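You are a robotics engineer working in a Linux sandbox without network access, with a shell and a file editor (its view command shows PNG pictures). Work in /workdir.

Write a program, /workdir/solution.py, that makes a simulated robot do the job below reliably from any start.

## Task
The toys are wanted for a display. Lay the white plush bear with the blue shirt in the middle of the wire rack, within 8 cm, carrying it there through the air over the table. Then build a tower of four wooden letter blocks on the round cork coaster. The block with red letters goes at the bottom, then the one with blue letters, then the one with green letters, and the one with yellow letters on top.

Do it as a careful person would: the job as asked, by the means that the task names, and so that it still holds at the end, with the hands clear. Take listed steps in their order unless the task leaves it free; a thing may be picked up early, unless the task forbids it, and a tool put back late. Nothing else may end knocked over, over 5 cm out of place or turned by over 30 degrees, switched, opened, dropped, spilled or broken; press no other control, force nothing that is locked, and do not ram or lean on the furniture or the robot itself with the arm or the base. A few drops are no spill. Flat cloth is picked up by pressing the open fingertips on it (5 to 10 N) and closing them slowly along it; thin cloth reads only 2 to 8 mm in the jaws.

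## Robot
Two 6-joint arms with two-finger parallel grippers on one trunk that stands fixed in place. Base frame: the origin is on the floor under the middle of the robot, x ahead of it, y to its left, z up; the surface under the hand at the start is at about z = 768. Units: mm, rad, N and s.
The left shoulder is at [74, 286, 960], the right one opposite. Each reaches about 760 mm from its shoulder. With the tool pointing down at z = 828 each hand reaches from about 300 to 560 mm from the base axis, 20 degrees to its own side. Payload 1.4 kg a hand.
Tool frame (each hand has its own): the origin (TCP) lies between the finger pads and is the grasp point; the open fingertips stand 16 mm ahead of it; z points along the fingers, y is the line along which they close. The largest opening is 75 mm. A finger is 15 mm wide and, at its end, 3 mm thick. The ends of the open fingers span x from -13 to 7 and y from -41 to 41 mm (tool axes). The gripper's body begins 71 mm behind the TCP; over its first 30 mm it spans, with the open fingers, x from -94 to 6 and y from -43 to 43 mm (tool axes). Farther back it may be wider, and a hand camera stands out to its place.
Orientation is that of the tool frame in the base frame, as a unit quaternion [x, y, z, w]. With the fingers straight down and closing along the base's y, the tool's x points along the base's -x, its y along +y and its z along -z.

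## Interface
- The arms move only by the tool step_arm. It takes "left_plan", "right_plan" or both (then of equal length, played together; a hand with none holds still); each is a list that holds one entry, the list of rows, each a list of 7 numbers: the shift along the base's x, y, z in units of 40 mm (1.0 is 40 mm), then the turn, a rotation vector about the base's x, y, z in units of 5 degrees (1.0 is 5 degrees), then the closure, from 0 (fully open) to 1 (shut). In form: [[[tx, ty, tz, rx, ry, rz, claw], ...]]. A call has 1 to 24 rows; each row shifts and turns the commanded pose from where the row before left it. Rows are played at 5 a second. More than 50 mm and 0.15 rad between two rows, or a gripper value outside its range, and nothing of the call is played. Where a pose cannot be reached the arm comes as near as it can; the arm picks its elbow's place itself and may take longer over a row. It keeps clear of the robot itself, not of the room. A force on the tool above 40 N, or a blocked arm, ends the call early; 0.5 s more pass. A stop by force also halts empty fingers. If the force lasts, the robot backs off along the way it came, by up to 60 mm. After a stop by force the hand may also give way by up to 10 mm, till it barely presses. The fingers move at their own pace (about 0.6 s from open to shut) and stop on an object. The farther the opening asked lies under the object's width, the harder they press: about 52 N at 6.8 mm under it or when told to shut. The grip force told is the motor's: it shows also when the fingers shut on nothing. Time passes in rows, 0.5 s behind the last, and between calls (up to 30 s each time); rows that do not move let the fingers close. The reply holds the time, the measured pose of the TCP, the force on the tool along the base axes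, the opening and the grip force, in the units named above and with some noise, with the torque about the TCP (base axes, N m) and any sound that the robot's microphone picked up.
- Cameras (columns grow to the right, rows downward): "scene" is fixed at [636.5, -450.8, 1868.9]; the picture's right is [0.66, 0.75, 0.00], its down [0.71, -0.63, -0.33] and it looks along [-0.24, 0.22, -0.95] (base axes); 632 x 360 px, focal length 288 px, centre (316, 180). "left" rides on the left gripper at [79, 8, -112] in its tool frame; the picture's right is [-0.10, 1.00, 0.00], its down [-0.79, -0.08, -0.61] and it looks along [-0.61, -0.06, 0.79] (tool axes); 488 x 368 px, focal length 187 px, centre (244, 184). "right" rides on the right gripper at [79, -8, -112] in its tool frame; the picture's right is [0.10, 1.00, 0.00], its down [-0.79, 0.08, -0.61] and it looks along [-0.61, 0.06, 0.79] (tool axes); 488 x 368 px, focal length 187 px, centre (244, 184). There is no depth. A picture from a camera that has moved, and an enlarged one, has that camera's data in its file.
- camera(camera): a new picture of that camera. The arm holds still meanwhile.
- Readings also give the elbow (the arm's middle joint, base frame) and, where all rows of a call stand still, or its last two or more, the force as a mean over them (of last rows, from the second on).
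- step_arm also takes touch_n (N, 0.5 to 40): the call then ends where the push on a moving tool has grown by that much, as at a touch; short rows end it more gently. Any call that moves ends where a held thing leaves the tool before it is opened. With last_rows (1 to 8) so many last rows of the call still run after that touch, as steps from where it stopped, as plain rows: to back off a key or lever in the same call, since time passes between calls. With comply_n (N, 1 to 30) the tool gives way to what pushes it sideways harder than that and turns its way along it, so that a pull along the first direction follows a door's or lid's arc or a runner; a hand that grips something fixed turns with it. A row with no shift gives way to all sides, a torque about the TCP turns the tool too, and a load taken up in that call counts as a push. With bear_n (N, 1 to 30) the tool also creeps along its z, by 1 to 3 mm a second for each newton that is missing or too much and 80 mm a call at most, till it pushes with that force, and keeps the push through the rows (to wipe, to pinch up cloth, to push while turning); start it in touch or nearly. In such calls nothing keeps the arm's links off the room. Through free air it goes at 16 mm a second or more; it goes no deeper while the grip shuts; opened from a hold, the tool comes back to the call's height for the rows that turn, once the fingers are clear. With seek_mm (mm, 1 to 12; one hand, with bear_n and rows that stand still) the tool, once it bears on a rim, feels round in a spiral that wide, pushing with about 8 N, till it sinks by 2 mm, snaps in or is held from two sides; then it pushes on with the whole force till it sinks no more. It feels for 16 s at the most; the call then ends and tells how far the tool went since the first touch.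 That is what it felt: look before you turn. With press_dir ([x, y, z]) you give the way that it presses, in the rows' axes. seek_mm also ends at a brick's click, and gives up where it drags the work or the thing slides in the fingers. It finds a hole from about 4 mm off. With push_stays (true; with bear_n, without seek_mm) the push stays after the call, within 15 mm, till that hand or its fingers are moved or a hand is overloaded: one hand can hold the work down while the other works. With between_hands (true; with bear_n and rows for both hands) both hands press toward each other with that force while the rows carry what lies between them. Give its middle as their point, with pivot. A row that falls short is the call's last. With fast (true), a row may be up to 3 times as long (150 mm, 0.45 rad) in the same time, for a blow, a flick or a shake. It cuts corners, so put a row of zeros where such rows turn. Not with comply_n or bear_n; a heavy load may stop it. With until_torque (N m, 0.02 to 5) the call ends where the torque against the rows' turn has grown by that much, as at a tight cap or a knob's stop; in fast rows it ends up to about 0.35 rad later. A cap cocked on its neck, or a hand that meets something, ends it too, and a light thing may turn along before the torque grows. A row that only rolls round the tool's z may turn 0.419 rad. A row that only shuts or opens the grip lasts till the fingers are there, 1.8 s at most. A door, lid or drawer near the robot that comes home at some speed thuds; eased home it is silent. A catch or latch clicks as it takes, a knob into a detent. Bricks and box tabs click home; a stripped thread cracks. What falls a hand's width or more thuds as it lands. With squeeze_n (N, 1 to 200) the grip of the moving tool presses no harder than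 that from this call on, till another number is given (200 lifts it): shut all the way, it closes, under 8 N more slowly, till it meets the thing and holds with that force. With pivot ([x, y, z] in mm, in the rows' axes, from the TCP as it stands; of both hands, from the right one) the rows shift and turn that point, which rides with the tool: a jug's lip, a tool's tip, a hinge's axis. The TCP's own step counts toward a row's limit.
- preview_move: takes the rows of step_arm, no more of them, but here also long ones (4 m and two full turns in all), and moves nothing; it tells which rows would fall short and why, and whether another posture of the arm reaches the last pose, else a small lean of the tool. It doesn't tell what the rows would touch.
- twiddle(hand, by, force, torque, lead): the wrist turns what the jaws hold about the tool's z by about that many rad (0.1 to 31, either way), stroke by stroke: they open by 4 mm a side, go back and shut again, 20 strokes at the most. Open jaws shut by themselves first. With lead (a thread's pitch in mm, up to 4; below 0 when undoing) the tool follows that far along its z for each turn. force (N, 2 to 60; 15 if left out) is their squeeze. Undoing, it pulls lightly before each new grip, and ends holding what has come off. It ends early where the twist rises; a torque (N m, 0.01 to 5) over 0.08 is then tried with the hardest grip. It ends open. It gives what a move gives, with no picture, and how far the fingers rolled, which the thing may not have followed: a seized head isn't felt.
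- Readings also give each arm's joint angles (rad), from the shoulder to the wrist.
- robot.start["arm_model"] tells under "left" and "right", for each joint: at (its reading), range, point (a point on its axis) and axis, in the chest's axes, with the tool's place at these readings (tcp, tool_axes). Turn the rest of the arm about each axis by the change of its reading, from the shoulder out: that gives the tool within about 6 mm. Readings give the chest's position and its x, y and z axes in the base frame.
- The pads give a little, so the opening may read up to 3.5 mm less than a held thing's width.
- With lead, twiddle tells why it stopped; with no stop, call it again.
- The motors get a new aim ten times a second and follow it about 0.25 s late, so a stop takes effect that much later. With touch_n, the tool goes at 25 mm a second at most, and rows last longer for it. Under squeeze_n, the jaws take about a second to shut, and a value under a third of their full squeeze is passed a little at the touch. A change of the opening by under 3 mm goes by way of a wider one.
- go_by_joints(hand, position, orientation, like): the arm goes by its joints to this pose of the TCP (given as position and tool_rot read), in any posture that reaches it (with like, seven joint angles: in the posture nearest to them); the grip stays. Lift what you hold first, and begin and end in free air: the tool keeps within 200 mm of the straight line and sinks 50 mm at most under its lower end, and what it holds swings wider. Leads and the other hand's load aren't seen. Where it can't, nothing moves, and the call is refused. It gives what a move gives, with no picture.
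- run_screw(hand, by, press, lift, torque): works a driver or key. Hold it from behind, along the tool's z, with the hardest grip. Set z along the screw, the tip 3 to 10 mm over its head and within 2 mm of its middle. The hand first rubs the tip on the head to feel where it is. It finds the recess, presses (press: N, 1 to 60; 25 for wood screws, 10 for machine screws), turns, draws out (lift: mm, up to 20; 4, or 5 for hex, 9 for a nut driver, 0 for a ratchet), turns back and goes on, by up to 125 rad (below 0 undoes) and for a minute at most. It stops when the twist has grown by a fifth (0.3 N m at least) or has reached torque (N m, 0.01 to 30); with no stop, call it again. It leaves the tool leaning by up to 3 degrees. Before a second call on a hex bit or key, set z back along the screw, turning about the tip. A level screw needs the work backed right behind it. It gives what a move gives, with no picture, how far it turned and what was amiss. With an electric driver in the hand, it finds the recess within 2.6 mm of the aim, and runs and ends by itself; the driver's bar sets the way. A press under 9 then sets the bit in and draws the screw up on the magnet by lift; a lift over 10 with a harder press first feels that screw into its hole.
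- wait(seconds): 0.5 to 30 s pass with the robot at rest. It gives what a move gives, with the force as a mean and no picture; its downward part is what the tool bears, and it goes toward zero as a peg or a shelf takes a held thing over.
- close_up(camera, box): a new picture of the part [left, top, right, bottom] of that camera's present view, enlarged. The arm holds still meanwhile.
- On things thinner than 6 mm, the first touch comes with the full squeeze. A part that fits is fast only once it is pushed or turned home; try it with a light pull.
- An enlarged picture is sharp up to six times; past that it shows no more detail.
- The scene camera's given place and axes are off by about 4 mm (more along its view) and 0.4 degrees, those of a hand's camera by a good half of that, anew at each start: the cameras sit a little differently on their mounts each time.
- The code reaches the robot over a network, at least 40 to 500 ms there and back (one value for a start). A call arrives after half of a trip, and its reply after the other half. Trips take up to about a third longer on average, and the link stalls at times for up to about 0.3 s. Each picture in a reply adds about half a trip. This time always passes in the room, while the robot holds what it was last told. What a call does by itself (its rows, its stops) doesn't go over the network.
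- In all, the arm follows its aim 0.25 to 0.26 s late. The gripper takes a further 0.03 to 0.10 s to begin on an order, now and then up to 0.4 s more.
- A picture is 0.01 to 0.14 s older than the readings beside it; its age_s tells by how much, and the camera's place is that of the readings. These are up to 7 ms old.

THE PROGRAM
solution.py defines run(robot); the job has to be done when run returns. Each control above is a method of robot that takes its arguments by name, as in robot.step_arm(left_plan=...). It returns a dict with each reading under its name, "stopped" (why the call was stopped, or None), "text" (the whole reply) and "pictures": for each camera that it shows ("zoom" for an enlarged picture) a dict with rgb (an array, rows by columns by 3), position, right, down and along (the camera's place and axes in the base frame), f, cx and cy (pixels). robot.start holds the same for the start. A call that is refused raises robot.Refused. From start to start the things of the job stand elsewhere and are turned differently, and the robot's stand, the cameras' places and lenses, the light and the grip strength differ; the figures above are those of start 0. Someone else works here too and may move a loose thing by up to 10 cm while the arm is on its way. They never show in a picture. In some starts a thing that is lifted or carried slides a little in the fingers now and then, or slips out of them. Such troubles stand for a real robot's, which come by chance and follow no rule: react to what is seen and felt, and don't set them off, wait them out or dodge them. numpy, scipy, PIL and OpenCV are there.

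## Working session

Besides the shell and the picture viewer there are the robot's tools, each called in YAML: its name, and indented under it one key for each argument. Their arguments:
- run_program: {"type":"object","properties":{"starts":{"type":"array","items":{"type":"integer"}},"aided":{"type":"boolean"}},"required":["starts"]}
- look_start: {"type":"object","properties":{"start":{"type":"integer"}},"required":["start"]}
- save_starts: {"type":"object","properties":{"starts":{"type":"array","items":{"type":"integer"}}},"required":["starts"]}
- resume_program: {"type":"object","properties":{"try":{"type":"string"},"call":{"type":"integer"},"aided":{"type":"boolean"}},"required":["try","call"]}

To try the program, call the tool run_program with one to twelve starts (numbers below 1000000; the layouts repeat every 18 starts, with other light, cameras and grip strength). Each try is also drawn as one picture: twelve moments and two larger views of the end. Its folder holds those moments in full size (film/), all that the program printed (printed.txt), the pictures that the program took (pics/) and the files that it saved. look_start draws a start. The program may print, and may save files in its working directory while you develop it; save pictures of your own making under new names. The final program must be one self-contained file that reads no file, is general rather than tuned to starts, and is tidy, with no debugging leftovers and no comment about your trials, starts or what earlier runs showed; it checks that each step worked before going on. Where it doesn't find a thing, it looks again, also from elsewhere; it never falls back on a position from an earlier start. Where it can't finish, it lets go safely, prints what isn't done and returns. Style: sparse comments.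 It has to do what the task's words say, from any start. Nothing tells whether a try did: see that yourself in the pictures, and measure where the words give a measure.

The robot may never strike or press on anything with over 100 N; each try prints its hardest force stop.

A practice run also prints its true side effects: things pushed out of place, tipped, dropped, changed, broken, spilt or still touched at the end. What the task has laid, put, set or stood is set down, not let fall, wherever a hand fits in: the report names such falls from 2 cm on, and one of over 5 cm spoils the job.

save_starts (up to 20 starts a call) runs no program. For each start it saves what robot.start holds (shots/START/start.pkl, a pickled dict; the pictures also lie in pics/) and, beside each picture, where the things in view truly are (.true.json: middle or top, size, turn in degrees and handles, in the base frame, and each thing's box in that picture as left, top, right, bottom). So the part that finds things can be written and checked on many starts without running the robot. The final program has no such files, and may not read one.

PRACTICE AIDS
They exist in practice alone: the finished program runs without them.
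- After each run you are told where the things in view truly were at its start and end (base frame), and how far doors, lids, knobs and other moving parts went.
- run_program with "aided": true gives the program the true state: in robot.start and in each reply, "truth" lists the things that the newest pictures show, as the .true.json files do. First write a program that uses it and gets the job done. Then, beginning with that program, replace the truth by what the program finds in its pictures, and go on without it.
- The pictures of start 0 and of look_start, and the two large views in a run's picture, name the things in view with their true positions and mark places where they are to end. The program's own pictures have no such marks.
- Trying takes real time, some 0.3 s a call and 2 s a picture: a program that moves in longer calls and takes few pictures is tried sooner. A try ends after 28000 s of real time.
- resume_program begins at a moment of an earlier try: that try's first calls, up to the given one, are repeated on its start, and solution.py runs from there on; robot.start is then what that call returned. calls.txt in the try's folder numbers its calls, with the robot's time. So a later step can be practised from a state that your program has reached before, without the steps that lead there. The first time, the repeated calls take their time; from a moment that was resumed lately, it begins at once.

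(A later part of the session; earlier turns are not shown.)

```bash
cd /workdir; python3 -c "
import pickle, numpy as np, cv2
for g in range(2):
    ims=[]
    for s in range(g*6,g*6+6):
        d=pickle.load(open(f'shots/{s}/start.pkl','rb'))
        for c in ['right','left']:
            im=d['pictures'][c]['rgb'].copy()
            cv2.putText(im,str(s)+c,(5,25),0,0.9,(255,255,0),2)
            ims.append(im)
    M=np.vstack([np.hstack(ims[i*4:i*4+4]) for i in range(3)])
    cv2.imwrite(f'tmp/hand{g}.png',M[:,:,::-1])
for s in range(18):
    d=pickle.load(open(f'shots/{s}/start.pkl','rb'))
    print(s,[(c,p['f'],p['cx'],p['cy'],p['rgb'].shape) for c,p in d['pictures'].items()])
    print(d['text'][d['text'].find('chest axes'):])
"
```

```text
0 [('scene', 288.2, 316.0, 180.0, (360, 632, 3)), ('right', 186.6, 244.0, 184.0, (368, 488, 3)), ('left', 186.6, 244.0, 184.0, (368, 488, 3))]
chest axes: [[1.0, -0.0002, 0.0], [0.0002, 1.0, 0.0], [0.0, 0.0, 1.0]]
1 [('scene', 494.5, 316.0, 180.0, (360, 632, 3)), ('right', 186.6, 244.0, 184.0, (368, 488, 3)), ('left', 186.6, 244.0, 184.0, (368, 488, 3))]
chest axes: [[1.0, -0.0002, 0.0], [0.0002, 1.0, 0.0], [0.0, 0.0, 1.0]]
2 [('scene', 302.8, 316.0, 180.0, (360, 632, 3)), ('right', 186.6, 244.0, 184.0, (368, 488, 3)), ('left', 186.6, 244.0, 184.0, (368, 488, 3))]
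chest axes: [[1.0, -0.0002, 0.0], [0.0002, 1.0, 0.0], [0.0, 0.0, 1.0]]
3 [('scene', 494.5, 316.0, 180.0, (360, 632, 3)), ('right', 186.6, 244.0, 184.0, (368, 488, 3)), ('left', 186.6, 244.0, 184.0, (368, 488, 3))]
chest axes: [[1.0, -0.0002, 0.0], [0.0002, 1.0, 0.0], [0.0, 0.0, 1.0]]
4 [('scene', 494.5, 316.0, 180.0, (360, 632, 3)), ('right', 186.6, 244.0, 184.0, (368, 488, 3)), ('left', 186.6, 244.0, 184.0, (368, 488, 3))]
chest axes: [[1.0, -0.0002, 0.0], [0.0002, 1.0, 0.0], [0.0, 0.0, 1.0]]
5 [('scene', 494.5, 316.0, 180.0, (360, 632, 3)), ('right', 186.6, 244.0, 184.0, (368, 488, 3)), ('left', 186.6, 244.0, 184.0, (368, 488, 3))]
chest axes: [[1.0, -0.0002, 0.0], [0.0002, 1.0, 0.0], [0.0, 0.0, 1.0]]
6 [('scene', 382.4, 316.0, 180.0, (360, 632, 3)), ('right', 186.6, 244.0, 184.0, (368, 488, 3)), ('left', 186.6, 244.0, 184.0, (368, 488, 3))]
chest axes: [[1.0, -0.0002, 0.0], [0.0002, 1.0, 0.0], [0.0, 0.0, 1.0]]
7 [('scene', 494.5, 316.0, 180.0, (360, 632, 3)), ('right', 186.6, 244.0, 184.0, (368, 488, 3)), ('left', 186.6, 244.0, 184.0, (368, 488, 3))]
chest axes: [[1.0, -0.0002, 0.0], [0.0002, 1.0, 0.0], [0.0, 0.0, 1.0]]
8 [('scene', 494.5, 316.0, 180.0, (360, 632, 3)), ('right', 186.6, 244.0, 184.0, (368, 488, 3)), ('left', 186.6, 244.0, 184.0, (368, 488, 3))]
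chest axes: [[1.0, -0.0002, 0.0], [0.0002, 1.0, 0.0], [0.0, 0.0, 1.0]]
9 [('scene', 494.5, 316.0, 180.0, (360, 632, 3)), ('right', 186.6, 244.0, 184.0, (368, 488, 3)), ('left', 186.6, 244.0, 184.0, (368, 488, 3))]
chest axes: [[1.0, -0.0002, 0.0], [0.0002, 1.0, 0.0], [0.0, 0.0, 1.0]]
10 [('scene', 494.5, 316.0, 180.0, (360, 632, 3)), ('right', 186.6, 244.0, 184.0, (368, 488, 3)), ('left', 186.6, 244.0, 184.0, (368, 488, 3))]
chest axes: [[1.0, -0.0002, 0.0], [0.0002, 1.0, 0.0], [0.0, 0.0, 1.0]]
11 [('scene', 494.5, 316.0, 180.0, (360, 632, 3)), ('right', 186.6, 244.0, 184.0, (368, 488, 3)), ('left', 186.6, 244.0, 184.0, (368, 488, 3))]
chest axes: [[1.0, -0.0002, 0.0], [0.0002, 1.0, 0.0], [0.0, 0.0, 1.0]]
12 [('scene', 443.2, 316.0, 180.0, (360, 632, 3)), ('right', 186.6, 244.0, 184.0, (368, 488, 3)), ('left', 186.6, 244.0, 184.0, (368, 488, 3))]
chest axes: [[1.0, -0.0002, 0.0], [0.0002, 1.0, 0.0], [0.0, 0.0, 1.0]]
13 [('scene', 494.5, 316.0, 180.0, (360, 632, 3)), ('right', 186.6, 244.0, 184.0, (368, 488, 3)), ('left', 186.6, 244.0, 184.0, (368, 488, 3))]
chest axes: [[1.0, -0.0002, 0.0], [0.0002, 1.0, 0.0], [0.0, 0.0, 1.0]]
14 [('scene', 494.5, 316.0, 180.0, (360, 632, 3)), ('right', 186.6, 244.0, 184.0, (368, 488, 3)), ('left', 186.6, 244.0, 184.0, (368, 488, 3))]
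chest axes: [[1.0, -0.0002, 0.0], [0.0002, 1.0, 0.0], [0.0, 0.0, 1.0]]
15 [('scene', 493.1, 316.0, 180.0, (360, 632, 3)), ('right', 186.6, 244.0, 184.0, (368, 488, 3)), ('left', 186.6, 244.0, 184.0, (368, 488, 3))]
chest axes: [[1.0, -0.0002, 0.0], [0.0002, 1.0, 0.0], [0.0, 0.0, 1.0]]
16 [('scene', 494.5, 316.0, 180.0, (360, 632, 3)), ('right', 186.6, 244.0, 184.0, (368, 488, 3)), ('left', 186.6, 244.0, 184.0, (368, 488, 3))]
chest axes: [[1.0, -0.0002, 0.0], [0.0002, 1.0, 0.0], [0.0, 0.0, 1.0]]
17 [('scene', 342.9, 316.0, 180.0, (360, 632, 3)), ('right', 186.6, 244.0, 184.0, (368, 488, 3)), ('left', 186.6, 244.0, 184.0, (368, 488, 3))]
chest axes: [[1.0, -0.0002, 0.0], [0.0002, 1.0, 0.0], [0.0, 0.0, 1.0]]
```

View /workdir/tmp/hand0.png

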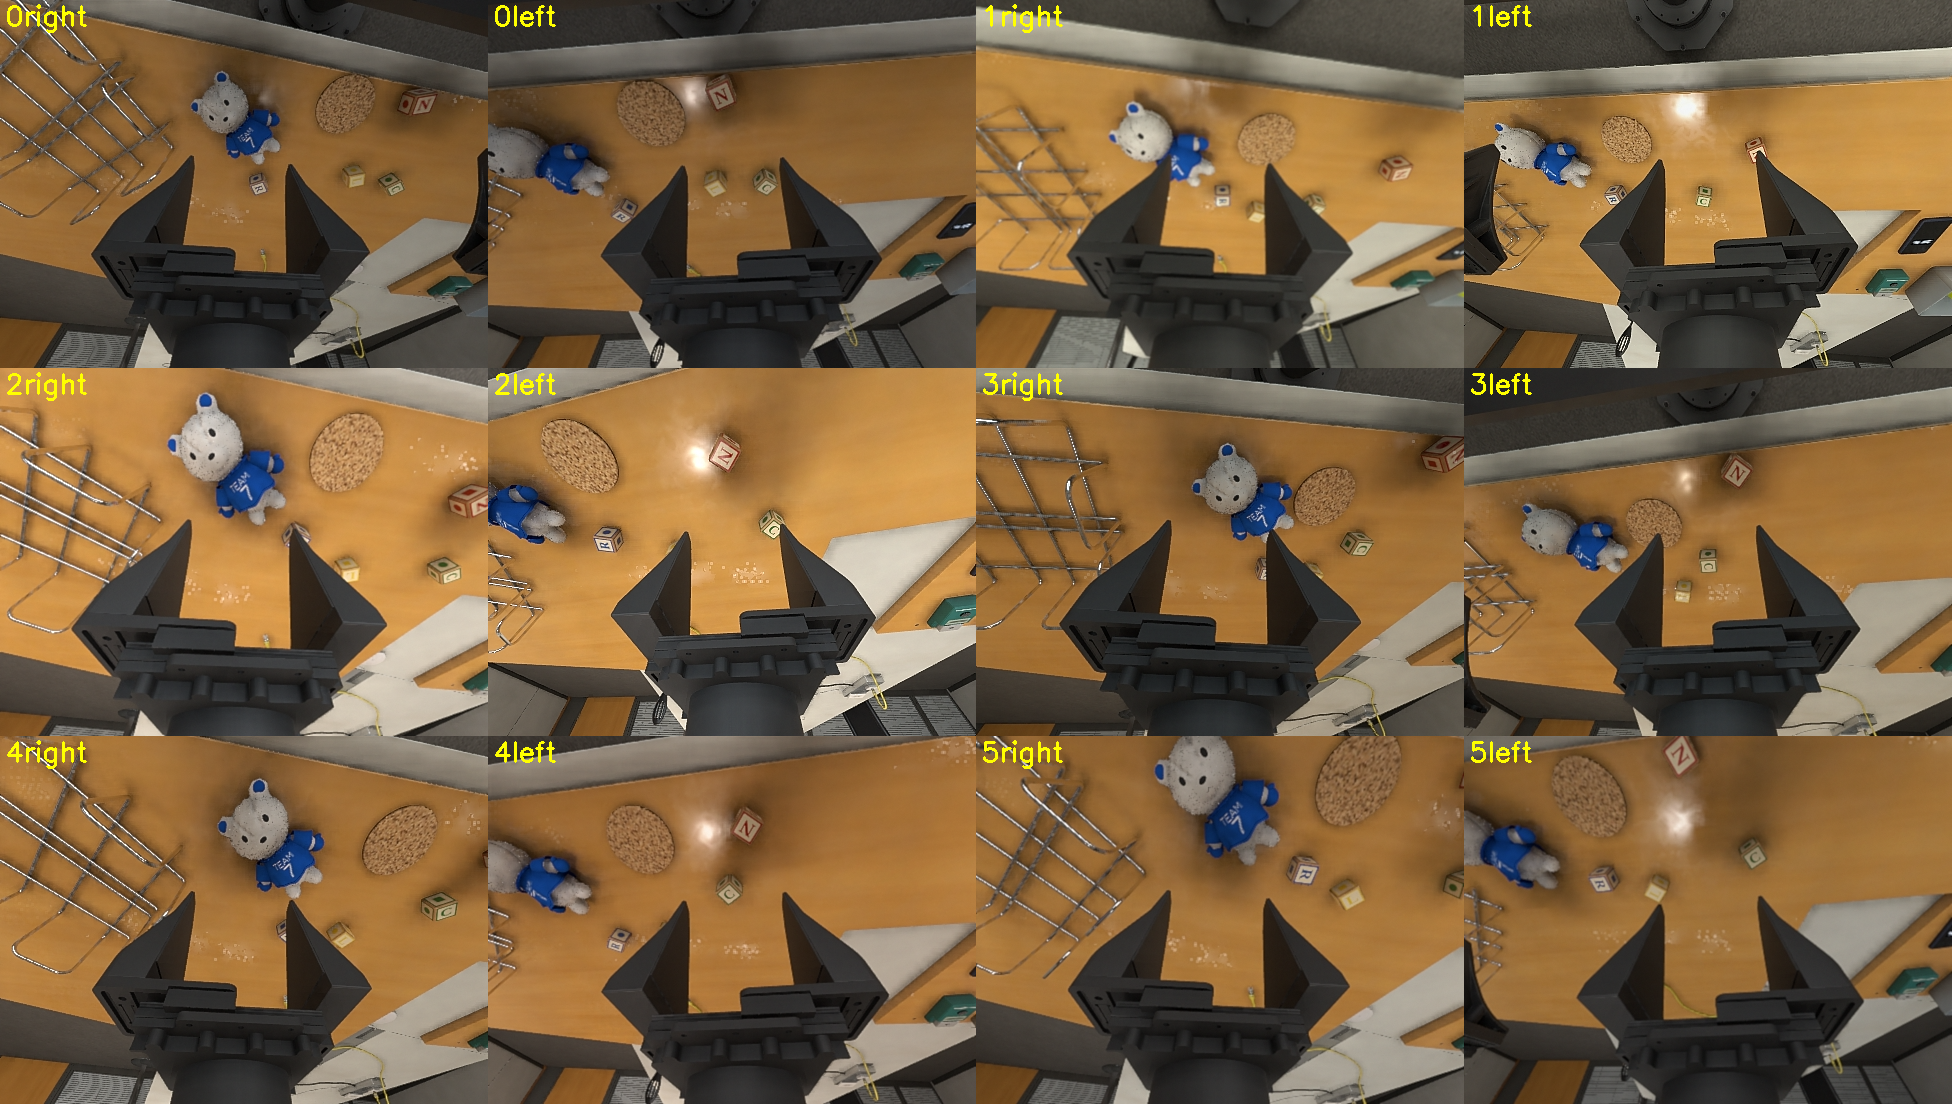

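```bash
cd /workdir; mkdir -p dev; cat > dev/kin.py <<'EOF'
import numpy as np
from scipy.spatial.transform import Rotation as Rot
def rotv(v):
    v=np.asarray(v,float); a=np.linalg.norm(v)
    if a<1e-12: return np.eye(3)
    k=v/a; K=np.array([[0,-k[2],k[1]],[k[2],0,-k[0]],[-k[1],k[0],0]])
    return np.eye(3)+np.sin(a)*K+(1-np.cos(a))*K@K
class Chain:
    def __init__(s,start,side):
        m=start['arm_model'][side]
        C=np.array(start['chest axes']).T; c=np.array(start['chest position'])
        s.idx=[i for i in range(7) if np.linalg.norm(m['axis'][i])>0.5]
        s.at=np.array(m['at'])[s.idx]; s.rng=np.array(m['range'])[s.idx]
        s.pt=np.array(m['point'])[s.idx]@C.T+c; s.ax=np.array(m['axis'])[s.idx]@C.T
        s.ax/=np.linalg.norm(s.ax,axis=1)[:,None]
        s.tcp=C@np.array(m['tcp'])+c; s.R0=Rot.from_matrix(C@np.array(m['tool_axes']).T).as_matrix()
    def fk(s,q):
        R=np.eye(3); t=np.zeros(3); P=[];A=[]
        for i in range(6):
            p=R@s.pt[i]+t; a=R@s.ax[i]; P.append(p);A.append(a)
            Q=rotv(a*(q[i]-s.at[i])); R=Q@R; t=Q@(t-p)+p
        return R@s.tcp+t,R@s.R0,np.array(P),np.array(A)
    def ik(s,p,R,q0=None):
        q=(s.at if q0 is None else q0).copy()
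        for it in range(60):
            x,Q,P,A=s.fk(q)
            e=np.r_[p-x,200*Rot.from_matrix(R@Q.T).as_rotvec()]
            if np.linalg.norm(e)<0.05: break
            J=np.vstack([np.cross(A,x-P).T,200*A.T])
            d=np.linalg.solve(J.T@J+100*np.eye(6),J.T@e)
            d*=min(1,0.4/np.abs(d).max())
            q=np.clip(q+d,s.rng[:,0],s.rng[:,1])
        return q,np.linalg.norm(e)
def pose(yaw,tilt=0):
    return rotv([0,0,np.radians(yaw)])@rotv([0,-np.radians(tilt),0])@np.diag([-1.,1,-1])
EOF
python3 -c "
import sys; sys.path.insert(0,'dev')
from kin import *
import pickle
np.set_printoptions(precision=2,suppress=True,linewidth=150)
d=pickle.load(open('shots/0/start.pkl','rb'))
c=Chain(d,'right')
x,R,P,A=c.fk(np.zeros(6)); print(x,R,P,A,sep='\n')
print(pose(0,20))
for z in [785,830,890,950,1000]:
  for tilt in [-20,-10,0,10,20,30,45]:
    ok=[r for r in range(100,760,10) if c.ik(np.array([60+r,-300,z]),pose(0,tilt))[1]<1]
    print(z,tilt,ok[0] if ok else None,ok[-1] if ok else None)
"

```

```text
[  63.95 -133.78 1542.82]
[[ 1.  0.  0.]
 [-0.  0.  1.]
 [ 0. -1.  0.]]
[[  59.94 -300.01  919.  ]
 [  79.91 -300.04  959.9 ]
 [  79.94 -299.96 1223.95]
 [  19.99 -299.96 1468.89]
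 [ -19.5  -300.04 1542.87]
 [  19.98 -264.73 1542.83]]
[[ 0.  0.  1.]
 [ 0.  1.  0.]
 [ 0.  1.  0.]
 [ 0.  1.  0.]
 [ 1. -0.  0.]
 [ 0.  1.  0.]]
[[-0.94  0.    0.34]
 [ 0.    1.    0.  ]
 [-0.34  0.   -0.94]]
785 -20 100 400
785 -10 100 440
785 0 100 480
785 10 100 530
785 20 120 570
785 30 170 610
785 45 240 670
830 -20 100 380
830 -10 100 430
830 0 100 480
830 10 100 520
830 20 100 560
830 30 100 610
830 45 210 670
890 -20 100 340
890 -10 100 400
890 0 100 450
890 10 100 500
890 20 100 540
890 30 100 590
890 45 120 650
950 -20 100 260
950 -10 100 340
950 0 100 410
950 10 100 470
950 20 100 520
950 30 100 570
950 45 100 630
1000 -20 None None
1000 -10 150 220
1000 0 100 350
1000 10 100 430
1000 20 100 490
1000 30 100 540
1000 45 100 610
```

```bash
cd /workdir; cat dev/kin.py > solution.py; cat >> solution.py <<'EOF'
import pickle,time
np.set_printoptions(precision=2,suppress=True,linewidth=150)
def run(robot):
    r=robot.start
    print([k for k in r])
    print([a for a in dir(robot) if not a.startswith('_')])
    def P(r,s): return np.array(r[s+'_position']),Rot.from_quat(r[s+'_tool_rot']).as_matrix()
    s='left'
    p0,R0=P(r,s); cmd=p0.copy()
    def step(d,n=1,z=0,**k):
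        nonlocal cmd,r
        rows=[[*(np.array(d)/40/n),0,0,0,0]]*n+[[0]*7]*z
        t=time.time()
        r=robot.step_arm(left_plan=[[[float(v) for v in x] for x in rows]],**k)
        cmd=cmd+d
        p,R=P(r,s)
        print(d,n,z,'t',r['t'],'pos',p,'err',p-cmd,'rot',np.degrees(Rot.from_matrix(R@R0.T).as_rotvec()),'F',r['left_force'],r['stopped'],list(r['pictures']),round(time.time()-t,2))
    step([0,0,0]); print(r['text'])
    step([0,0,0],1,3)
    step([0,100,0],4); print(r['text']); step([0,0,0])
    step([100,0,0],4); step([0,0,0])
    step([0,0,-50],3); step([0,0,0])
    for i in range(6): step([2,0,0])
    for i in range(6): step([-2,0,0])
    for i in range(6): step([0,2,0])
    for i in range(6): step([0,-2,0])
    for i in range(6): step([0,0,2])
    for i in range(6): step([0,0,-2])
    t=time.time(); a=robot.camera(camera='left'); print(a['text'],list(a),time.time()-t)
    t=time.time(); a=robot.close_up(camera='left',box=[160,60,330,190]); print(a['text'],list(a),time.time()-t,{k:(v.shape if k=='rgb' else v) for k,v in a['pictures']['zoom'].items()})
    a=robot.close_up(camera='left',box=[200,80,280,140]); print({k:(v.shape if k=='rgb' else v) for k,v in a['pictures']['zoom'].items()})
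    a=robot.close_up(camera='left',box=[0,0,488,368]); print({k:(v.shape if k=='rgb' else v) for k,v in a['pictures']['zoom'].items()})
    a=robot.close_up(camera='scene',box=[270,100,410,240]); print({k:(v.shape if k=='rgb' else v) for k,v in a['pictures']['zoom'].items()})
    a=robot.close_up(camera='scene',box=[0,0,632,360]); print({k:(v.shape if k=='rgb' else v) for k,v in a['pictures']['zoom'].items()})
    a=robot.close_up(camera='scene',box=[310,150,400,210]); print({k:(v.shape if k=='rgb' else v) for k,v in a['pictures']['zoom'].items()})
    print(a.get('truth'))
    a=robot.preview_move(left_plan=[[[10,0,0,0,0,0,0]]]); print(a['text'],list(a))
    a=robot.wait(seconds=0.5); print(a['text'],list(a))
EOF
```

```text
(no output)
```

run_program:
  starts: [0]
  aided: true

```text
start 0: the program ran to its end; ended at 41 s after 53 calls; force stops 0; side effects: none; picture: runs/002_start0/film.png
truly, at the start (base frame, mm): plush toy middle [337.0, -253.0, 797.0]; wire rack top [386.0, -558.0, 778.0], turned -50.0 degrees; letter block middle [256.0, 40.0, 785.0], turned 109.0 degrees; coaster top [285.0, -70.0, 774.0], turned -36.0 degrees; letter block middle [471.0, -187.0, 785.0], turned 33.0 degrees; letter block middle [422.0, 109.0, 785.0], turned 51.0 degrees; letter block middle [416.0, 13.0, 785.0], turned 25.0 degrees; coaster middle [285.0, -70.0, 771.0], turned -36.0 degrees; wire rack middle [386.0, -558.0, 823.0], turned -51.0 degrees
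truly, at the end (base frame, mm): plush toy middle [337.0, -253.0, 797.0]; wire rack top [386.0, -558.0, 778.0], turned -50.0 degrees; letter block middle [256.0, 40.0, 785.0], turned 109.0 degrees; coaster top [285.0, -70.0, 774.0], turned -36.0 degrees; letter block middle [471.0, -187.0, 785.0], turned 33.0 degrees; letter block middle [422.0, 109.0, 785.0], turned 51.0 degrees; letter block middle [416.0, 13.0, 785.0], turned 25.0 degrees; coaster middle [285.0, -70.0, 771.0], turned -36.0 degrees; wire rack middle [386.0, -558.0, 823.0], turned -51.0 degrees
0, -285.0, 802.0], [324.0, -331.0, 802.0]], 'top_z': 837.0}, {'name': 'wire rack', 'top': [386.0, -558.0, 778.0], 'size': [280.0, 240.0], 'yaw': -50.0}, {'name': 'letter block', 'centre': [256.0, 40.0, 785.0], 'size': [34.0, 34.0, 34.0], 'yaw': 109.0, 'tilt': 0, 'foot_top_z': [768.0, 802.0]}, {'name': 'coaster', 'top': [285.0, -70.0, 774.0], 'size': [80.0, 80.0], 'yaw': -36.0}, {'name': 'letter block', 'centre': [471.0, -187.0, 785.0], 'size': [34.0, 34.0, 34.0], 'yaw': 33.0, 'tilt': 0, 'foot_top_z': [768.0, 802.0]}, {'name': 'letter block', 'centre': [422.0, 109.0, 785.0], 'size': [34.0, 34.0, 34.0], 'yaw': 51.0, 'tilt': 0, 'foot_top_z': [768.0, 802.0]}, {'name': 'letter block', 'centre': [416.0, 13.0, 785.0], 'size': [34.0, 34.0, 34.0], 'yaw': 25.0, 'tilt': 0, 'foot_top_z': [768.0, 802.0]}, {'name': 'coaster', 'centre': [285.0, -70.0, 771.0], 'size': [100.0, 100.0, 6.0], 'yaw': -36.0, 'tilt': 0, 'foot_top_z': [768.0, 774.0]}, {'name': 'wire rack', 'centre': [386.0, -558.0, 823.0], 'size': [327.0, 292.0, 112.0], 'yaw': -51.0, 'tilt': 0, 'foot_top_z': [767.0, 879.0]}]
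left hand would fall short: row 1 (row 1: joint 4 at its end (1 is at the shoulder); short by 286.0 mm and 0.0 rad; no clear posture reaches the last pose from here) ['stopped', 'text', 'left hand would fall short', 'truth', 'pictures']
t: 41.2
left_position: [372.2, 143.0, 911.0]
left_tool_rot: [0.003, 1.0, 0.001, 0.008]
left_force: [1.4, 0.5, 1.8]
left_mean force: [0.93, 0.21, 1.25]
left_ft_torque: [0.06, 0.01, -0.04]
left_grip_width: 74.8
left_gripper_force: 0.0
left_joint angles: [0.419, 0.461, 0.0, 1.527, 1.14, 1.58, 0.412]
left_elbow: [188.8, 242.8, 1196.8]
right_position: [304.4, -250.4, 1007.2]
right_tool_rot: [0.001, 1.0, 0.004, 0.0]
right_force: [0.0, 0.5, 0.5]
right_mean force: [0.11, -0.26, 0.0]
right_ft_torque: [-0.02, -0.01, -0.03]
right_grip_width: 74.9
right_gripper_force: 0.0
right_joint angles: [0.166, 0.08, 0.0, 1.634, 1.426, 1.566, 0.169]
right_elbow: [100.7, -293.0, 1223.8]
chest position: [0.0, 0.0, 959.9]
chest axes: [[1.0, 0.0, 0.0], [0.0, 1.0, 0.0], [0.0, 0.0, 1.0]] ['stopped', 'text', 't', 'left_position', 'left_tool_rot', 'left_force', 'left_mean force', 'left_ft_torque', 'left_grip_width', 'left_gripper_force', 'left_joint angles', 'left_elbow', 'right_position', 'right_tool_rot', 'right_force', 'right_mean force', 'right_ft_torque', 'right_grip_width', 'right_gripper_force', 'right_joint angles', 'right_elbow', 'chest position', 'chest axes', 'truth', 'pictures']
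```

```bash
cd /workdir/runs/002_start0; ls . pics film; cut -c1-260 printed.txt | grep -v '^right_\|^chest' | head -130; head -20 calls.txt
```

```text
.:
calls.txt
film
film.png
pics
printed.txt
solution.py

film:
00_0s.png
01_6s.png
02_6s.png
03_11s.png
04_17s.png
05_23s.png
06_23s.png
07_29s.png
08_34s.png
09_40s.png
10_40s.png
11_41s.png

pics:
000_left.json
000_left.png
000_right.json
000_right.png
000_scene.json
000_scene.png
051_left.json
051_left.png
052_zoom.json
052_zoom.png
053_zoom.json
053_zoom.png
054_zoom.json
054_zoom.png
055_zoom.json
055_zoom.png
056_zoom.json
056_zoom.png
058_zoom.json
058_zoom.png
['stopped', 'text', 't', 'left_position', 'left_tool_rot', 'left_force', 'left_ft_torque', 'left_grip_width', 'left_gripper_force', 'left_joint angles', 'left_elbow', 'right_position', 'right_tool_rot', 'right_force', 'right_ft_torque', 'right_grip_width', 'ri
['Refused', 'start']
[0, 0, 0] 1 0 t 0.9 pos [270.8  41.5 958.9] err [0. 0. 0.] rot [0. 0. 0.] F [-0.6, -0.3, -0.4] None [] 0.68
t: 0.9
left_position: [270.8, 41.5, 958.9]
left_tool_rot: [0.002, 1.0, -0.001, 0.005]
left_force: [-0.6, -0.3, -0.4]
left_mean force: [0.08, 0.16, -0.4]
left_ft_torque: [0.01, 0.02, -0.02]
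left_grip_width: 74.8
left_gripper_force: 0.0
left_joint angles: [0.796, 0.344, 0.0, 1.503, 1.288, 1.576, 0.791]
left_elbow: [134.5, 222.5, 1211.1]
left joints allow a turn about the tool's z of: [2.967, -1.222]
[0, 0, 0] 1 3 t 2.3 pos [270.8  41.5 958.9] err [0. 0. 0.] rot [0. 0. 0.] F [-0.3, -0.7, -0.5] None [] 1.04
[0, 100, 0] 4 0 t 3.7 pos [270.7 140.3 957.8] err [-0.1 -1.2 -1.1] rot [0.46 0.34 0.23] F [4.9, -4.5, 2.0] None [] 0.71
t: 3.7
left_position: [270.7, 140.3, 957.8]
left_tool_rot: [0.0, 1.0, 0.003, 0.002]
left_force: [4.9, -4.5, 2.0]
left_ft_torque: [0.06, 0.0, 0.08]
left_grip_width: 74.8
left_gripper_force: 0.0
left_joint angles: [0.565, 0.112, 0.0, 1.794, 1.236, 1.578, 0.564]
left_elbow: [104.7, 273.7, 1222.1]
left joints allow a turn about the tool's z of: [2.793, -1.396]
[0, 0, 0] 1 0 t 4.5 pos [270.6 140.3 957.7] err [-0.2 -1.2 -1.2] rot [0.46 0.34 0.23] F [4.2, -1.9, 1.1] None [] 0.51
[100, 0, 0] 4 0 t 6.0 pos [368.2 143.  960.6] err [-2.6  1.5  1.7] rot [ 0.23 -0.57  0.12] F [-7.3, 3.0, -2.9] None [] 0.83
[0, 0, 0] 1 0 t 6.8 pos [368.5 142.9 960.6] err [-2.3  1.4  1.7] rot [ 0.11 -0.57  0.12] F [-5.5, 1.2, -0.7] None [] 0.77
[0, 0, -50] 3 0 t 8.0 pos [370.6 142.4 914.7] err [-0.2  0.9  5.8] rot [ 0.11 -0.69  0.12] F [0.3, -2.0, 1.9] None [] 0.67
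[0, 0, 0] 1 0 t 8.8 pos [370.5 142.4 914.7] err [-0.3  0.9  5.8] rot [ 0.11 -0.69  0.12] F [-0.2, -1.2, 1.8] None [] 0.5
[2, 0, 0] 1 0 t 9.6 pos [370.4 143.3 911.3] err [-2.4  1.8  2.4] rot [ 0.34 -0.23  0.12] F [-4.2, 1.4, -0.7] None [] 0.56
[2, 0, 0] 1 0 t 10.5 pos [372.4 143.3 910.8] err [-2.4  1.8  1.9] rot [ 0.34 -0.23  0.12] F [-8.1, 3.2, -2.3] None [] 0.49
[2, 0, 0] 1 0 t 11.3 pos [375.1 142.9 911.8] err [-1.7  1.4  2.9] rot [ 0.23 -0.46  0.12] F [-7.5, 2.0, -1.3] None [] 0.52
[2, 0, 0] 1 0 t 12.1 pos [377.6 141.3 910.9] err [-1.2 -0.2  2. ] rot [ 0.23 -0.57  0.12] F [-5.6, 1.1, -1.1] None [] 0.68
[2, 0, 0] 1 0 t 12.9 pos [380.4 141.9 911.3] err [-0.4  0.4  2.4] rot [ 0.23 -0.57  0.12] F [-5.0, 2.2, -0.9] None [] 0.5
[2, 0, 0] 1 0 t 13.8 pos [382.3 141.4 910.8] err [-0.5 -0.1  1.9] rot [ 0.23 -0.57  0.12] F [-5.0, 2.0, -1.6] None [] 0.49
[-2, 0, 0] 1 0 t 14.6 pos [382.3 141.1 910.8] err [ 1.5 -0.4  1.9] rot [ 0.23 -0.57  0.12] F [4.5, -2.5, 1.3] None [] 0.52
[-2, 0, 0] 1 0 t 15.4 pos [379.5 142.3 908.3] err [ 0.7  0.8 -0.6] rot [ 0.46 -0.    0.12] F [2.6, -1.1, 0.6] None [] 0.55
[-2, 0, 0] 1 0 t 16.2 pos [376.5 143.2 906.3] err [-0.3  1.7 -2.6] rot [0.57 0.57 0.  ] F [3.9, -1.9, 0.0] None [] 0.69
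[-2, 0, 0] 1 0 t 17.1 pos [374.9 143.3 905.8] err [ 0.1  1.8 -3.1] rot [ 0.69  0.57 -0.11] F [5.1, -2.6, -0.1] None [] 0.58
[-2, 0, 0] 1 0 t 17.9 pos [373.7 143.3 905.2] err [ 0.9  1.8 -3.7] rot [ 0.69  0.57 -0.11] F [4.2, -1.5, 0.5] None [] 0.73
[-2, 0, 0] 1 0 t 18.7 pos [372.  143.5 905.6] err [ 1.2  2.  -3.3] rot [ 0.57  0.57 -0.11] F [4.0, -1.2, 0.3] None [] 0.75
[0, 2, 0] 1 0 t 19.5 pos [371.1 144.6 905.4] err [ 0.3  1.1 -3.5] rot [ 0.57  0.57 -0.11] F [4.2, -1.9, 0.5] None [] 1.18
[0, 2, 0] 1 0 t 20.4 pos [370.3 146.1 906.5] err [-0.5  0.6 -2.4] rot [0.57 0.46 0.  ] F [4.6, -2.6, 0.8] None [] 0.55
[0, 2, 0] 1 0 t 21.2 pos [370.8 146.8 906.3] err [ 0.  -0.7 -2.6] rot [0.57 0.46 0.12] F [3.6, -2.5, 0.5] None [] 0.46
[0, 2, 0] 1 0 t 22.0 pos [370.7 148.9 906.3] err [-0.1 -0.6 -2.6] rot [0.57 0.46 0.12] F [4.0, -2.3, 0.6] None [] 0.55
[0, 2, 0] 1 0 t 22.9 pos [370.9 150.8 906.3] err [ 0.1 -0.7 -2.6] rot [0.57 0.46 0.12] F [4.0, -2.1, 0.0] None [] 0.57
[0, 2, 0] 1 0 t 23.7 pos [370.9 153.2 906.4] err [ 0.1 -0.3 -2.5] rot [0.57 0.46 0.12] F [7.1, -3.3, 1.8] None [] 0.74
[0, -2, 0] 1 0 t 24.5 pos [370.4 152.9 906.2] err [-0.4  1.4 -2.7] rot [0.69 0.57 0.12] F [3.6, -2.0, -0.2] None [] 0.6
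[0, -2, 0] 1 0 t 25.3 pos [370.  151.9 906. ] err [-0.8  2.4 -2.9] rot [0.69 0.57 0.  ] F [-0.3, -0.2, -1.4] None [] 0.83
[0, -2, 0] 1 0 t 26.2 pos [369.4 151.1 905.8] err [-1.4  3.6 -3.1] rot [ 0.69  0.57 -0.11] F [-1.1, 0.4, -1.3] None [] 0.62
[0, -2, 0] 1 0 t 27.0 pos [369.3 149.3 906.6] err [-1.5  3.8 -2.3] rot [ 0.57  0.46 -0.11] F [-2.8, 1.6, -2.3] None [] 0.58
[0, -2, 0] 1 0 t 27.8 pos [370.2 146.5 907.9] err [-0.6  3.  -1. ] rot [ 0.57  0.11 -0.11] F [-3.0, 1.1, -0.4] None [] 0.53
[0, -2, 0] 1 0 t 28.6 pos [371.4 143.8 909.5] err [0.6 2.3 0.6] rot [ 0.34 -0.23 -0.23] F [-1.9, 1.6, -2.1] None [] 0.49
[0, 0, 2] 1 0 t 29.5 pos [372.  143.7 910.9] err [1.2 2.2 0. ] rot [ 0.34 -0.34 -0.23] F [-2.1, 1.8, -0.7] None [] 0.83
[0, 0, 2] 1 0 t 30.3 pos [371.1 143.9 911.4] err [ 0.3  2.4 -1.5] rot [ 0.46 -0.12 -0.23] F [-1.4, 1.1, -0.8] None [] 0.52
[0, 0, 2] 1 0 t 31.1 pos [371.4 144.1 913.5] err [ 0.6  2.6 -1.4] rot [ 0.46 -0.   -0.23] F [-2.1, 1.7, -2.3] None [] 0.52
[0, 0, 2] 1 0 t 31.9 pos [371.4 143.7 915.7] err [ 0.6  2.2 -1.2] rot [ 0.46 -0.   -0.23] F [-3.5, 1.3, -0.6] None [] 0.47
[0, 0, 2] 1 0 t 32.8 pos [370.8 144.1 916.4] err [ 0.   2.6 -2.5] rot [ 0.57  0.23 -0.11] F [-2.3, 1.0, -1.6] None [] 0.47
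[0, 0, 2] 1 0 t 33.6 pos [369.9 144.4 917.3] err [-0.9  2.9 -3.6] rot [ 0.46  0.34 -0.11] F [-1.7, 1.7, -1.7] None [] 0.52
[0, 0, -2] 1 0 t 34.4 pos [370.6 144.2 917.4] err [-0.2  2.7 -1.5] rot [ 0.46  0.23 -0.11] F [-1.5, 0.7, -0.9] None [] 0.54
[0, 0, -2] 1 0 t 35.2 pos [371.3 143.7 917.2] err [0.5 2.2 0.3] rot [ 0.46  0.11 -0.11] F [2.2, -0.1, 1.6] None [] 0.79
[0, 0, -2] 1 0 t 36.1 pos [372.1 143.4 916.3] err [1.3 1.9 1.4] rot [ 0.34 -0.12 -0.11] F [1.7, -0.6, 1.4] None [] 0.52
[0, 0, -2] 1 0 t 36.9 pos [371.6 143.6 914.2] err [0.8 2.1 1.3] rot [ 0.34 -0.12 -0.11] F [3.1, -1.4, 1.3] None [] 0.52
[0, 0, -2] 1 0 t 37.7 pos [371.2 143.6 911.5] err [0.4 2.1 0.6] rot [ 0.34 -0.12 -0.11] F [1.5, -0.4, 2.3] None [] 0.46
[0, 0, -2] 1 0 t 38.5 pos [372.3 143.  911. ] err [1.5 1.5 2.1] rot [ 0.23 -0.46 -0.11] F [0.2, 0.7, 1.8] None [] 0.47
taken ['stopped', 'text', 'taken', 'truth', 'pictures'] 0.5004608631134033
2.83 times; it has an f, cx and cy of its own ['stopped', 'text', '2.83 times; it has an f, cx and cy of its own', 'truth', 'pictures'] 0.4385714530944824 {'position': array([ 290.8,  151.1, 1022.9]), 'right': array([0.1 , 0.99, 0.  ]), 'down': array([ 0.78, -
{'position': array([ 290.7,  151.1, 1022.9]), 'right': array([0.1 , 0.99, 0.  ]), 'down': array([ 0.78, -0.08,  0.62]), 'along': array([ 0.62, -0.06, -0.78]), 'f': 1138.3, 'cx': 268.4, 'cy': 635.4, 'age_s': 0.035, 'rgb': (368, 488, 3)}
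{'position': array([ 290.7,  151.1, 1022.9]), 'right': array([0.1 , 0.99, 0.  ]), 'down': array([ 0.78, -0.08,  0.62]), 'along': array([ 0.62, -0.06, -0.78]), 'f': 186.6, 'cx': 244.0, 'cy': 184.0, 'age_s': 0.025, 'rgb': (368, 488, 3)}
{'position': array([ 636.5, -450.8, 1868.9]), 'right': array([0.66, 0.75, 0.  ]), 'down': array([ 0.71, -0.63, -0.33]), 'along': array([-0.24,  0.22, -0.95]), 'f': 741.0, 'cx': 254.3, 'cy': 205.7, 'age_s': 0.099, 'rgb': (360, 632, 3)}
{'position': array([ 636.5, -450.8, 1868.9]), 'right': array([0.66, 0.75, 0.  ]), 'down': array([ 0.71, -0.63, -0.33]), 'along': array([-0.24,  0.22, -0.95]), 'f': 288.2, 'cx': 316.0, 'cy': 180.0, 'age_s': 0.088, 'rgb': (360, 632, 3)}
{'position': array([ 636.5, -450.8, 1868.9]), 'right': array([0.66, 0.75, 0.  ]), 'down': array([ 0.71, -0.63, -0.33]), 'along': array([-0.24,  0.22, -0.95]), 'f': 1729.0, 'cx': 82.0, 'cy': 180.0, 'age_s': 0.087, 'rgb': (360, 632, 3)}
[{'name': 'plush toy', 'centre': [337.0, -253.0, 797.0], 'corners': [[409.0, -201.0, 804.0], [370.0, -168.0, 796.0], [266.0, -285.0, 802.0], [324.0, -331.0, 802.0]], 'top_z': 837.0}, {'name': 'wire rack', 'top': [386.0, -558.0, 778.0], 'size': [280.0, 240.0], 
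left hand would fall short: row 1 (row 1: joint 4 at its end (1 is at the shoulder); short by 286.0 mm and 0.0 rad; no clear posture reaches the last pose from here) ['stopped', 'text', 'left hand would fall short', 'truth', 'pictures']
t: 41.2
left_position: [372.2, 143.0, 911.0]
left_tool_rot: [0.003, 1.0, 0.001, 0.008]
left_force: [1.4, 0.5, 1.8]
left_mean force: [0.93, 0.21, 1.25]
left_ft_torque: [0.06, 0.01, -0.04]
left_grip_width: 74.8
left_gripper_force: 0.0
left_joint angles: [0.419, 0.461, 0.0, 1.527, 1.14, 1.58, 0.412]
left_elbow: [188.8, 242.8, 1196.8]
1 0.9 s step_arm
2 2.3 s step_arm
3 3.7 s step_arm
4 4.5 s step_arm
5 6.0 s step_arm
6 6.8 s step_arm
7 8.0 s step_arm
8 8.8 s step_arm
9 9.6 s step_arm
10 10.5 s step_arm
11 11.3 s step_arm
12 12.1 s step_arm
13 12.9 s step_arm
14 13.8 s step_arm
15 14.6 s step_arm
16 15.4 s step_arm
17 16.2 s step_arm
18 17.1 s step_arm
19 17.9 s step_arm
20 18.7 s step_arm
```

```bash
cd /workdir; cat > dev/mont.py <<'EOF'
import sys,cv2,numpy as np,glob,os
def mont(files,out,cols=3,w=None):
    ims=[cv2.imread(f) if isinstance(f,str) else f[:,:,::-1].copy() for f in files]
    if w: ims=[cv2.resize(i,(w,int(i.shape[0]*w/i.shape[1])),interpolation=cv2.INTER_AREA if w<i.shape[1] else cv2.INTER_CUBIC) for i in ims]
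    W=max(i.shape[1] for i in ims);H=max(i.shape[0] for i in ims)
    rows=(len(ims)+cols-1)//cols
    M=np.zeros((rows*H,cols*W,3),np.uint8)
    for k,i in enumerate(ims):
        if isinstance(files[k],str): cv2.putText(i,os.path.basename(files[k])[:-4],(3,14),0,0.45,(0,255,255),1)
        M[k//cols*H:k//cols*H+i.shape[0],k%cols*W:k%cols*W+i.shape[1]]=i
    cv2.imwrite(out,M)
if __name__=='__main__':
    mont(sys.argv[4:],sys.argv[1],int(sys.argv[2]),int(sys.argv[3]))
EOF
python3 dev/mont.py tmp/m.png 2 0 runs/002_start0/pics/05{1,2,3,5,8,6}_*.png
```

```text
(no output)
```

View /workdir/tmp/m.png

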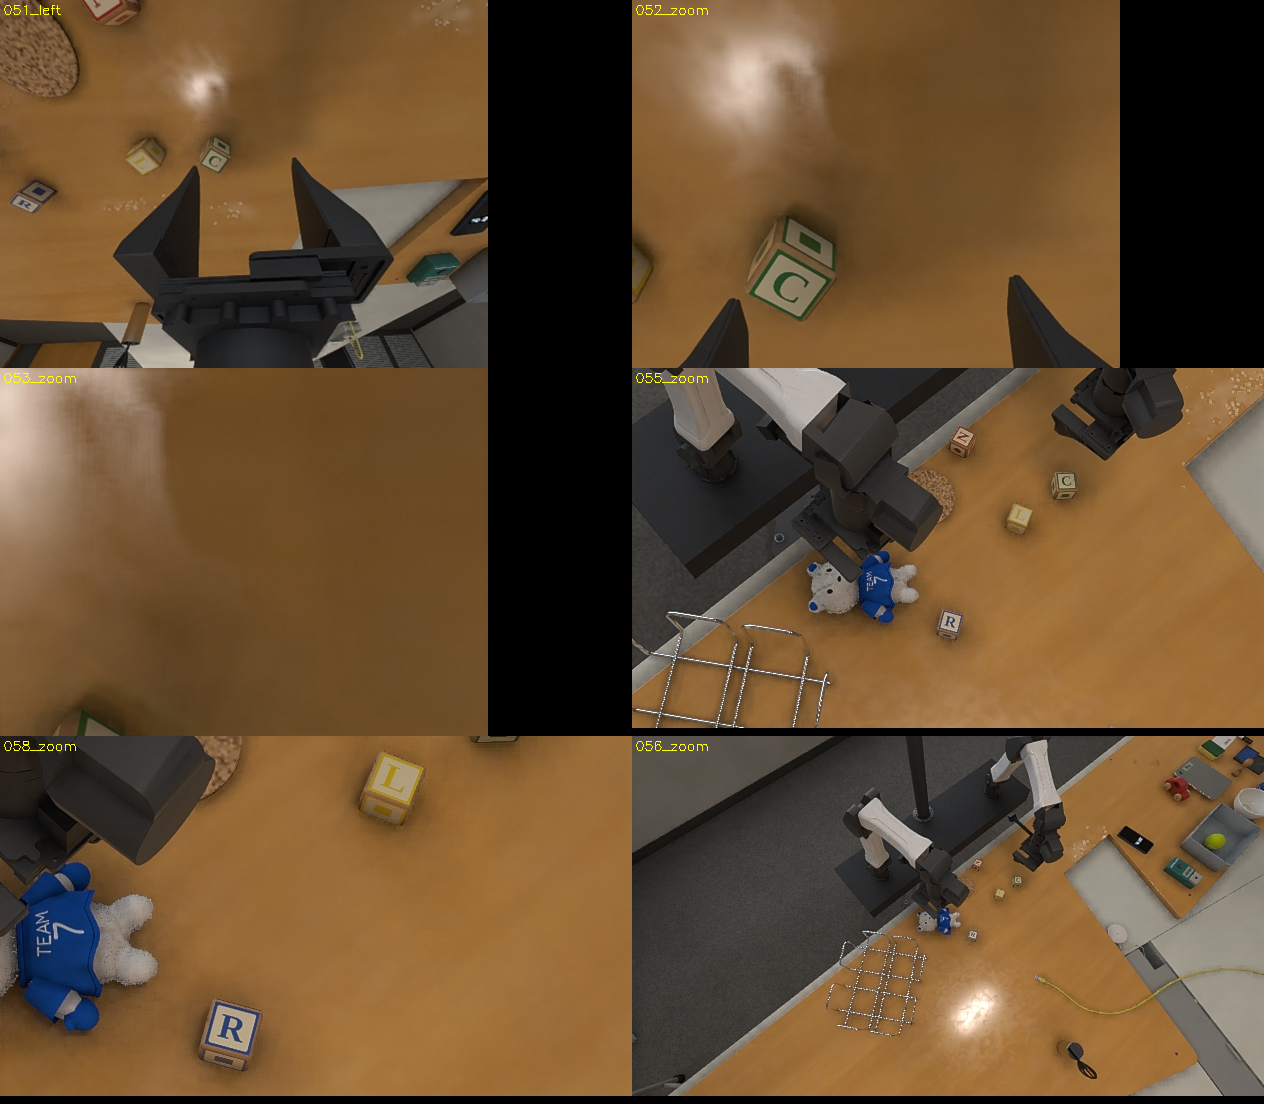

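```bash
cd /workdir; cat > dev/collect_base.py <<'EOF'
import pickle,time
np.set_printoptions(precision=2,suppress=True,linewidth=150)
def logr(R): return Rot.from_matrix(R).as_rotvec()
class Rig:
    def __init__(s,robot):
        s.robot=robot; s.r=robot.start; s.log=[]
        s.ch={k:Chain(robot.start,k) for k in ('left','right')}
        s.cmd={k:s.pose(k) for k in s.ch}; s.claw={k:0. for k in s.ch}
        s.truth=robot.start.get('truth')
    def pose(s,k): return np.array(s.r[k+'_position']),Rot.from_quat(s.r[k+'_tool_rot']).as_matrix()
    def q(s,k): return np.array(s.r[k+'_joint angles'])[s.ch[k].idx]
    def play(s,paths,**kw):
        n=max(len(p) for p in paths.values())
        for a in range(0,n,24):
            plans={}
            for k,path in paths.items():
                rows=[]
                for i in range(a,min(n,a+24)):
                    p,R=path[min(i,len(path)-1)]; p0,R0=s.cmd[k]
                    rows.append([float(v) for v in [*((p-p0)/40),*(np.degrees(logr(R@R0.T))/5),s.claw[k]]]); s.cmd[k]=(p,R)
                plans[k+'_plan']=[rows]
            s.r=s.robot.step_arm(**plans,**kw)
            if s.r['stopped']:
                print('STOP',s.r['stopped'])
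                for k in paths: s.cmd[k]=s.pose(k)
                return False
        return True
    def jpath(s,k,p,R):
        c=s.ch[k]; q0,_=c.ik(*s.cmd[k],s.q(k)); q1,e=c.ik(p,R,q0)
        if e>2: print('unreachable',p,e)
        P=[c.fk(q0+(q1-q0)*t)[:2] for t in np.linspace(0,1,11)]
        n=max(1,int(np.ceil(10*max(max(np.linalg.norm(a[0]-b[0])/40,np.linalg.norm(logr(a[1]@b[1].T))/0.12) for a,b in zip(P,P[1:])))))
        return [c.fk(q0+(q1-q0)*t)[:2] for t in np.linspace(0,1,n+1)[1:]]
    def lpath(s,k,p,R,step=25):
        p0,R0=s.cmd[k]; w=logr(R@R0.T)
        n=max(1,int(np.ceil(max(np.linalg.norm(p-p0)/step,np.linalg.norm(w)/0.1))))
        return [(p0+(p-p0)*t,rotv(w*t)@R0) for t in np.linspace(0,1,n+1)[1:]]
    def go(s,k,p,R): return s.play({k:s.jpath(k,np.array(p,float),R)})
    def line(s,k,p,R,step=25,**kw): return s.play({k:s.lpath(k,np.array(p,float),R,step)},**kw)
    def park(s,ks=('left','right')):
        s.play({k:s.jpath(k,np.array([70.,sg*520,1000]),pose(sg*88,5)) for k,sg in (('left',1),('right',-1)) if k in ks})
    def pic(s,cam,tag,box=None):
        a=s.robot.camera(camera=cam) if box is None else s.robot.close_up(camera=cam,box=[float(b) for b in box])
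        p=a['pictures'][cam if box is None else 'zoom']
        s.log.append(dict(tag=tag,cam=cam,pic=p,truth=a.get('truth'),r={k:v for k,v in s.r.items() if k not in('pictures','text','truth')},cmd=dict(s.cmd)))
        if box is None: s.last=p
        return p
    def zoom(s,cam,tag,P,half):
        p=s.last; d=np.array(P)-p['position']; z=d@p['along']
        u,v=p['cx']+p['f']*(d@p['right'])/z,p['cy']+p['f']*(d@p['down'])/z
        H,W=p['rgb'].shape[:2]; h=min(H/2,max(half*p['f']/z,H/12)); w=h*W/H
        u=np.clip(u,w,W-w); v=np.clip(v,h,H-h)
        return s.pic(cam,tag,[u-w,v-h,u+w,v+h])
    def save(s): pickle.dump(s.log,open('log.pkl','wb'))
EOF
cat > dev/c1.py <<'EOF'
def run(robot):
    g=Rig(robot)
    g.park()
    g.pic('scene','full')
    T=g.log[-1]['truth']
    T=[t for t in T if 'centre' in t]
    for y in (-600,-250,100):
        for x in (290,500): g.zoom('scene','tile',[x,y,780],190)
    for t in T:
        if t['name']=='letter block': g.zoom('scene','block',t['centre'],40)
        if t['name']=='plush toy': g.zoom('scene','bear',t['centre'],110)
        if t['name']=='wire rack': g.zoom('scene','rack',t['centre'],230)
        if t['name']=='coaster': g.zoom('scene','coaster',t['centre'],80)
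    for k,sg in (('left',1),('right',-1)):
        for t in T:
            c=np.array(t['centre'])
            if t['name'] not in('letter block','coaster','plush toy') or (c[1]>-10)!=(k=='left'): continue
            d=c[:2]-[60,sg*300]; az=np.degrees(np.arctan2(d[1],d[0])); rr=np.linalg.norm(d)
            yaw=az+(t.get('yaw',az)-az+45)%90-45 if t['name']=='letter block' else az
            tilt=float(np.clip((rr-420)/3.5,0,35))
            R=pose(yaw,tilt)
            for h in ((150,80,35) if t['name']=='letter block' else (150,90)):
                (g.go if h==150 else g.line)(k,c-R[:,2]*h+[0,0,10],R)
                g.pic(k,f'{t["name"]} {h} full'); g.zoom(k,f'{t["name"]} {h} zoom',c,55 if t['name']=='letter block' else 100)
                g.log[-1]['target']=t
            g.line(k,c-R[:,2]*150+[0,0,10],R)
        g.park([k])
    g.save()
EOF
cat dev/kin.py dev/collect_base.py dev/c1.py > solution.py
```

```text
(no output)
```

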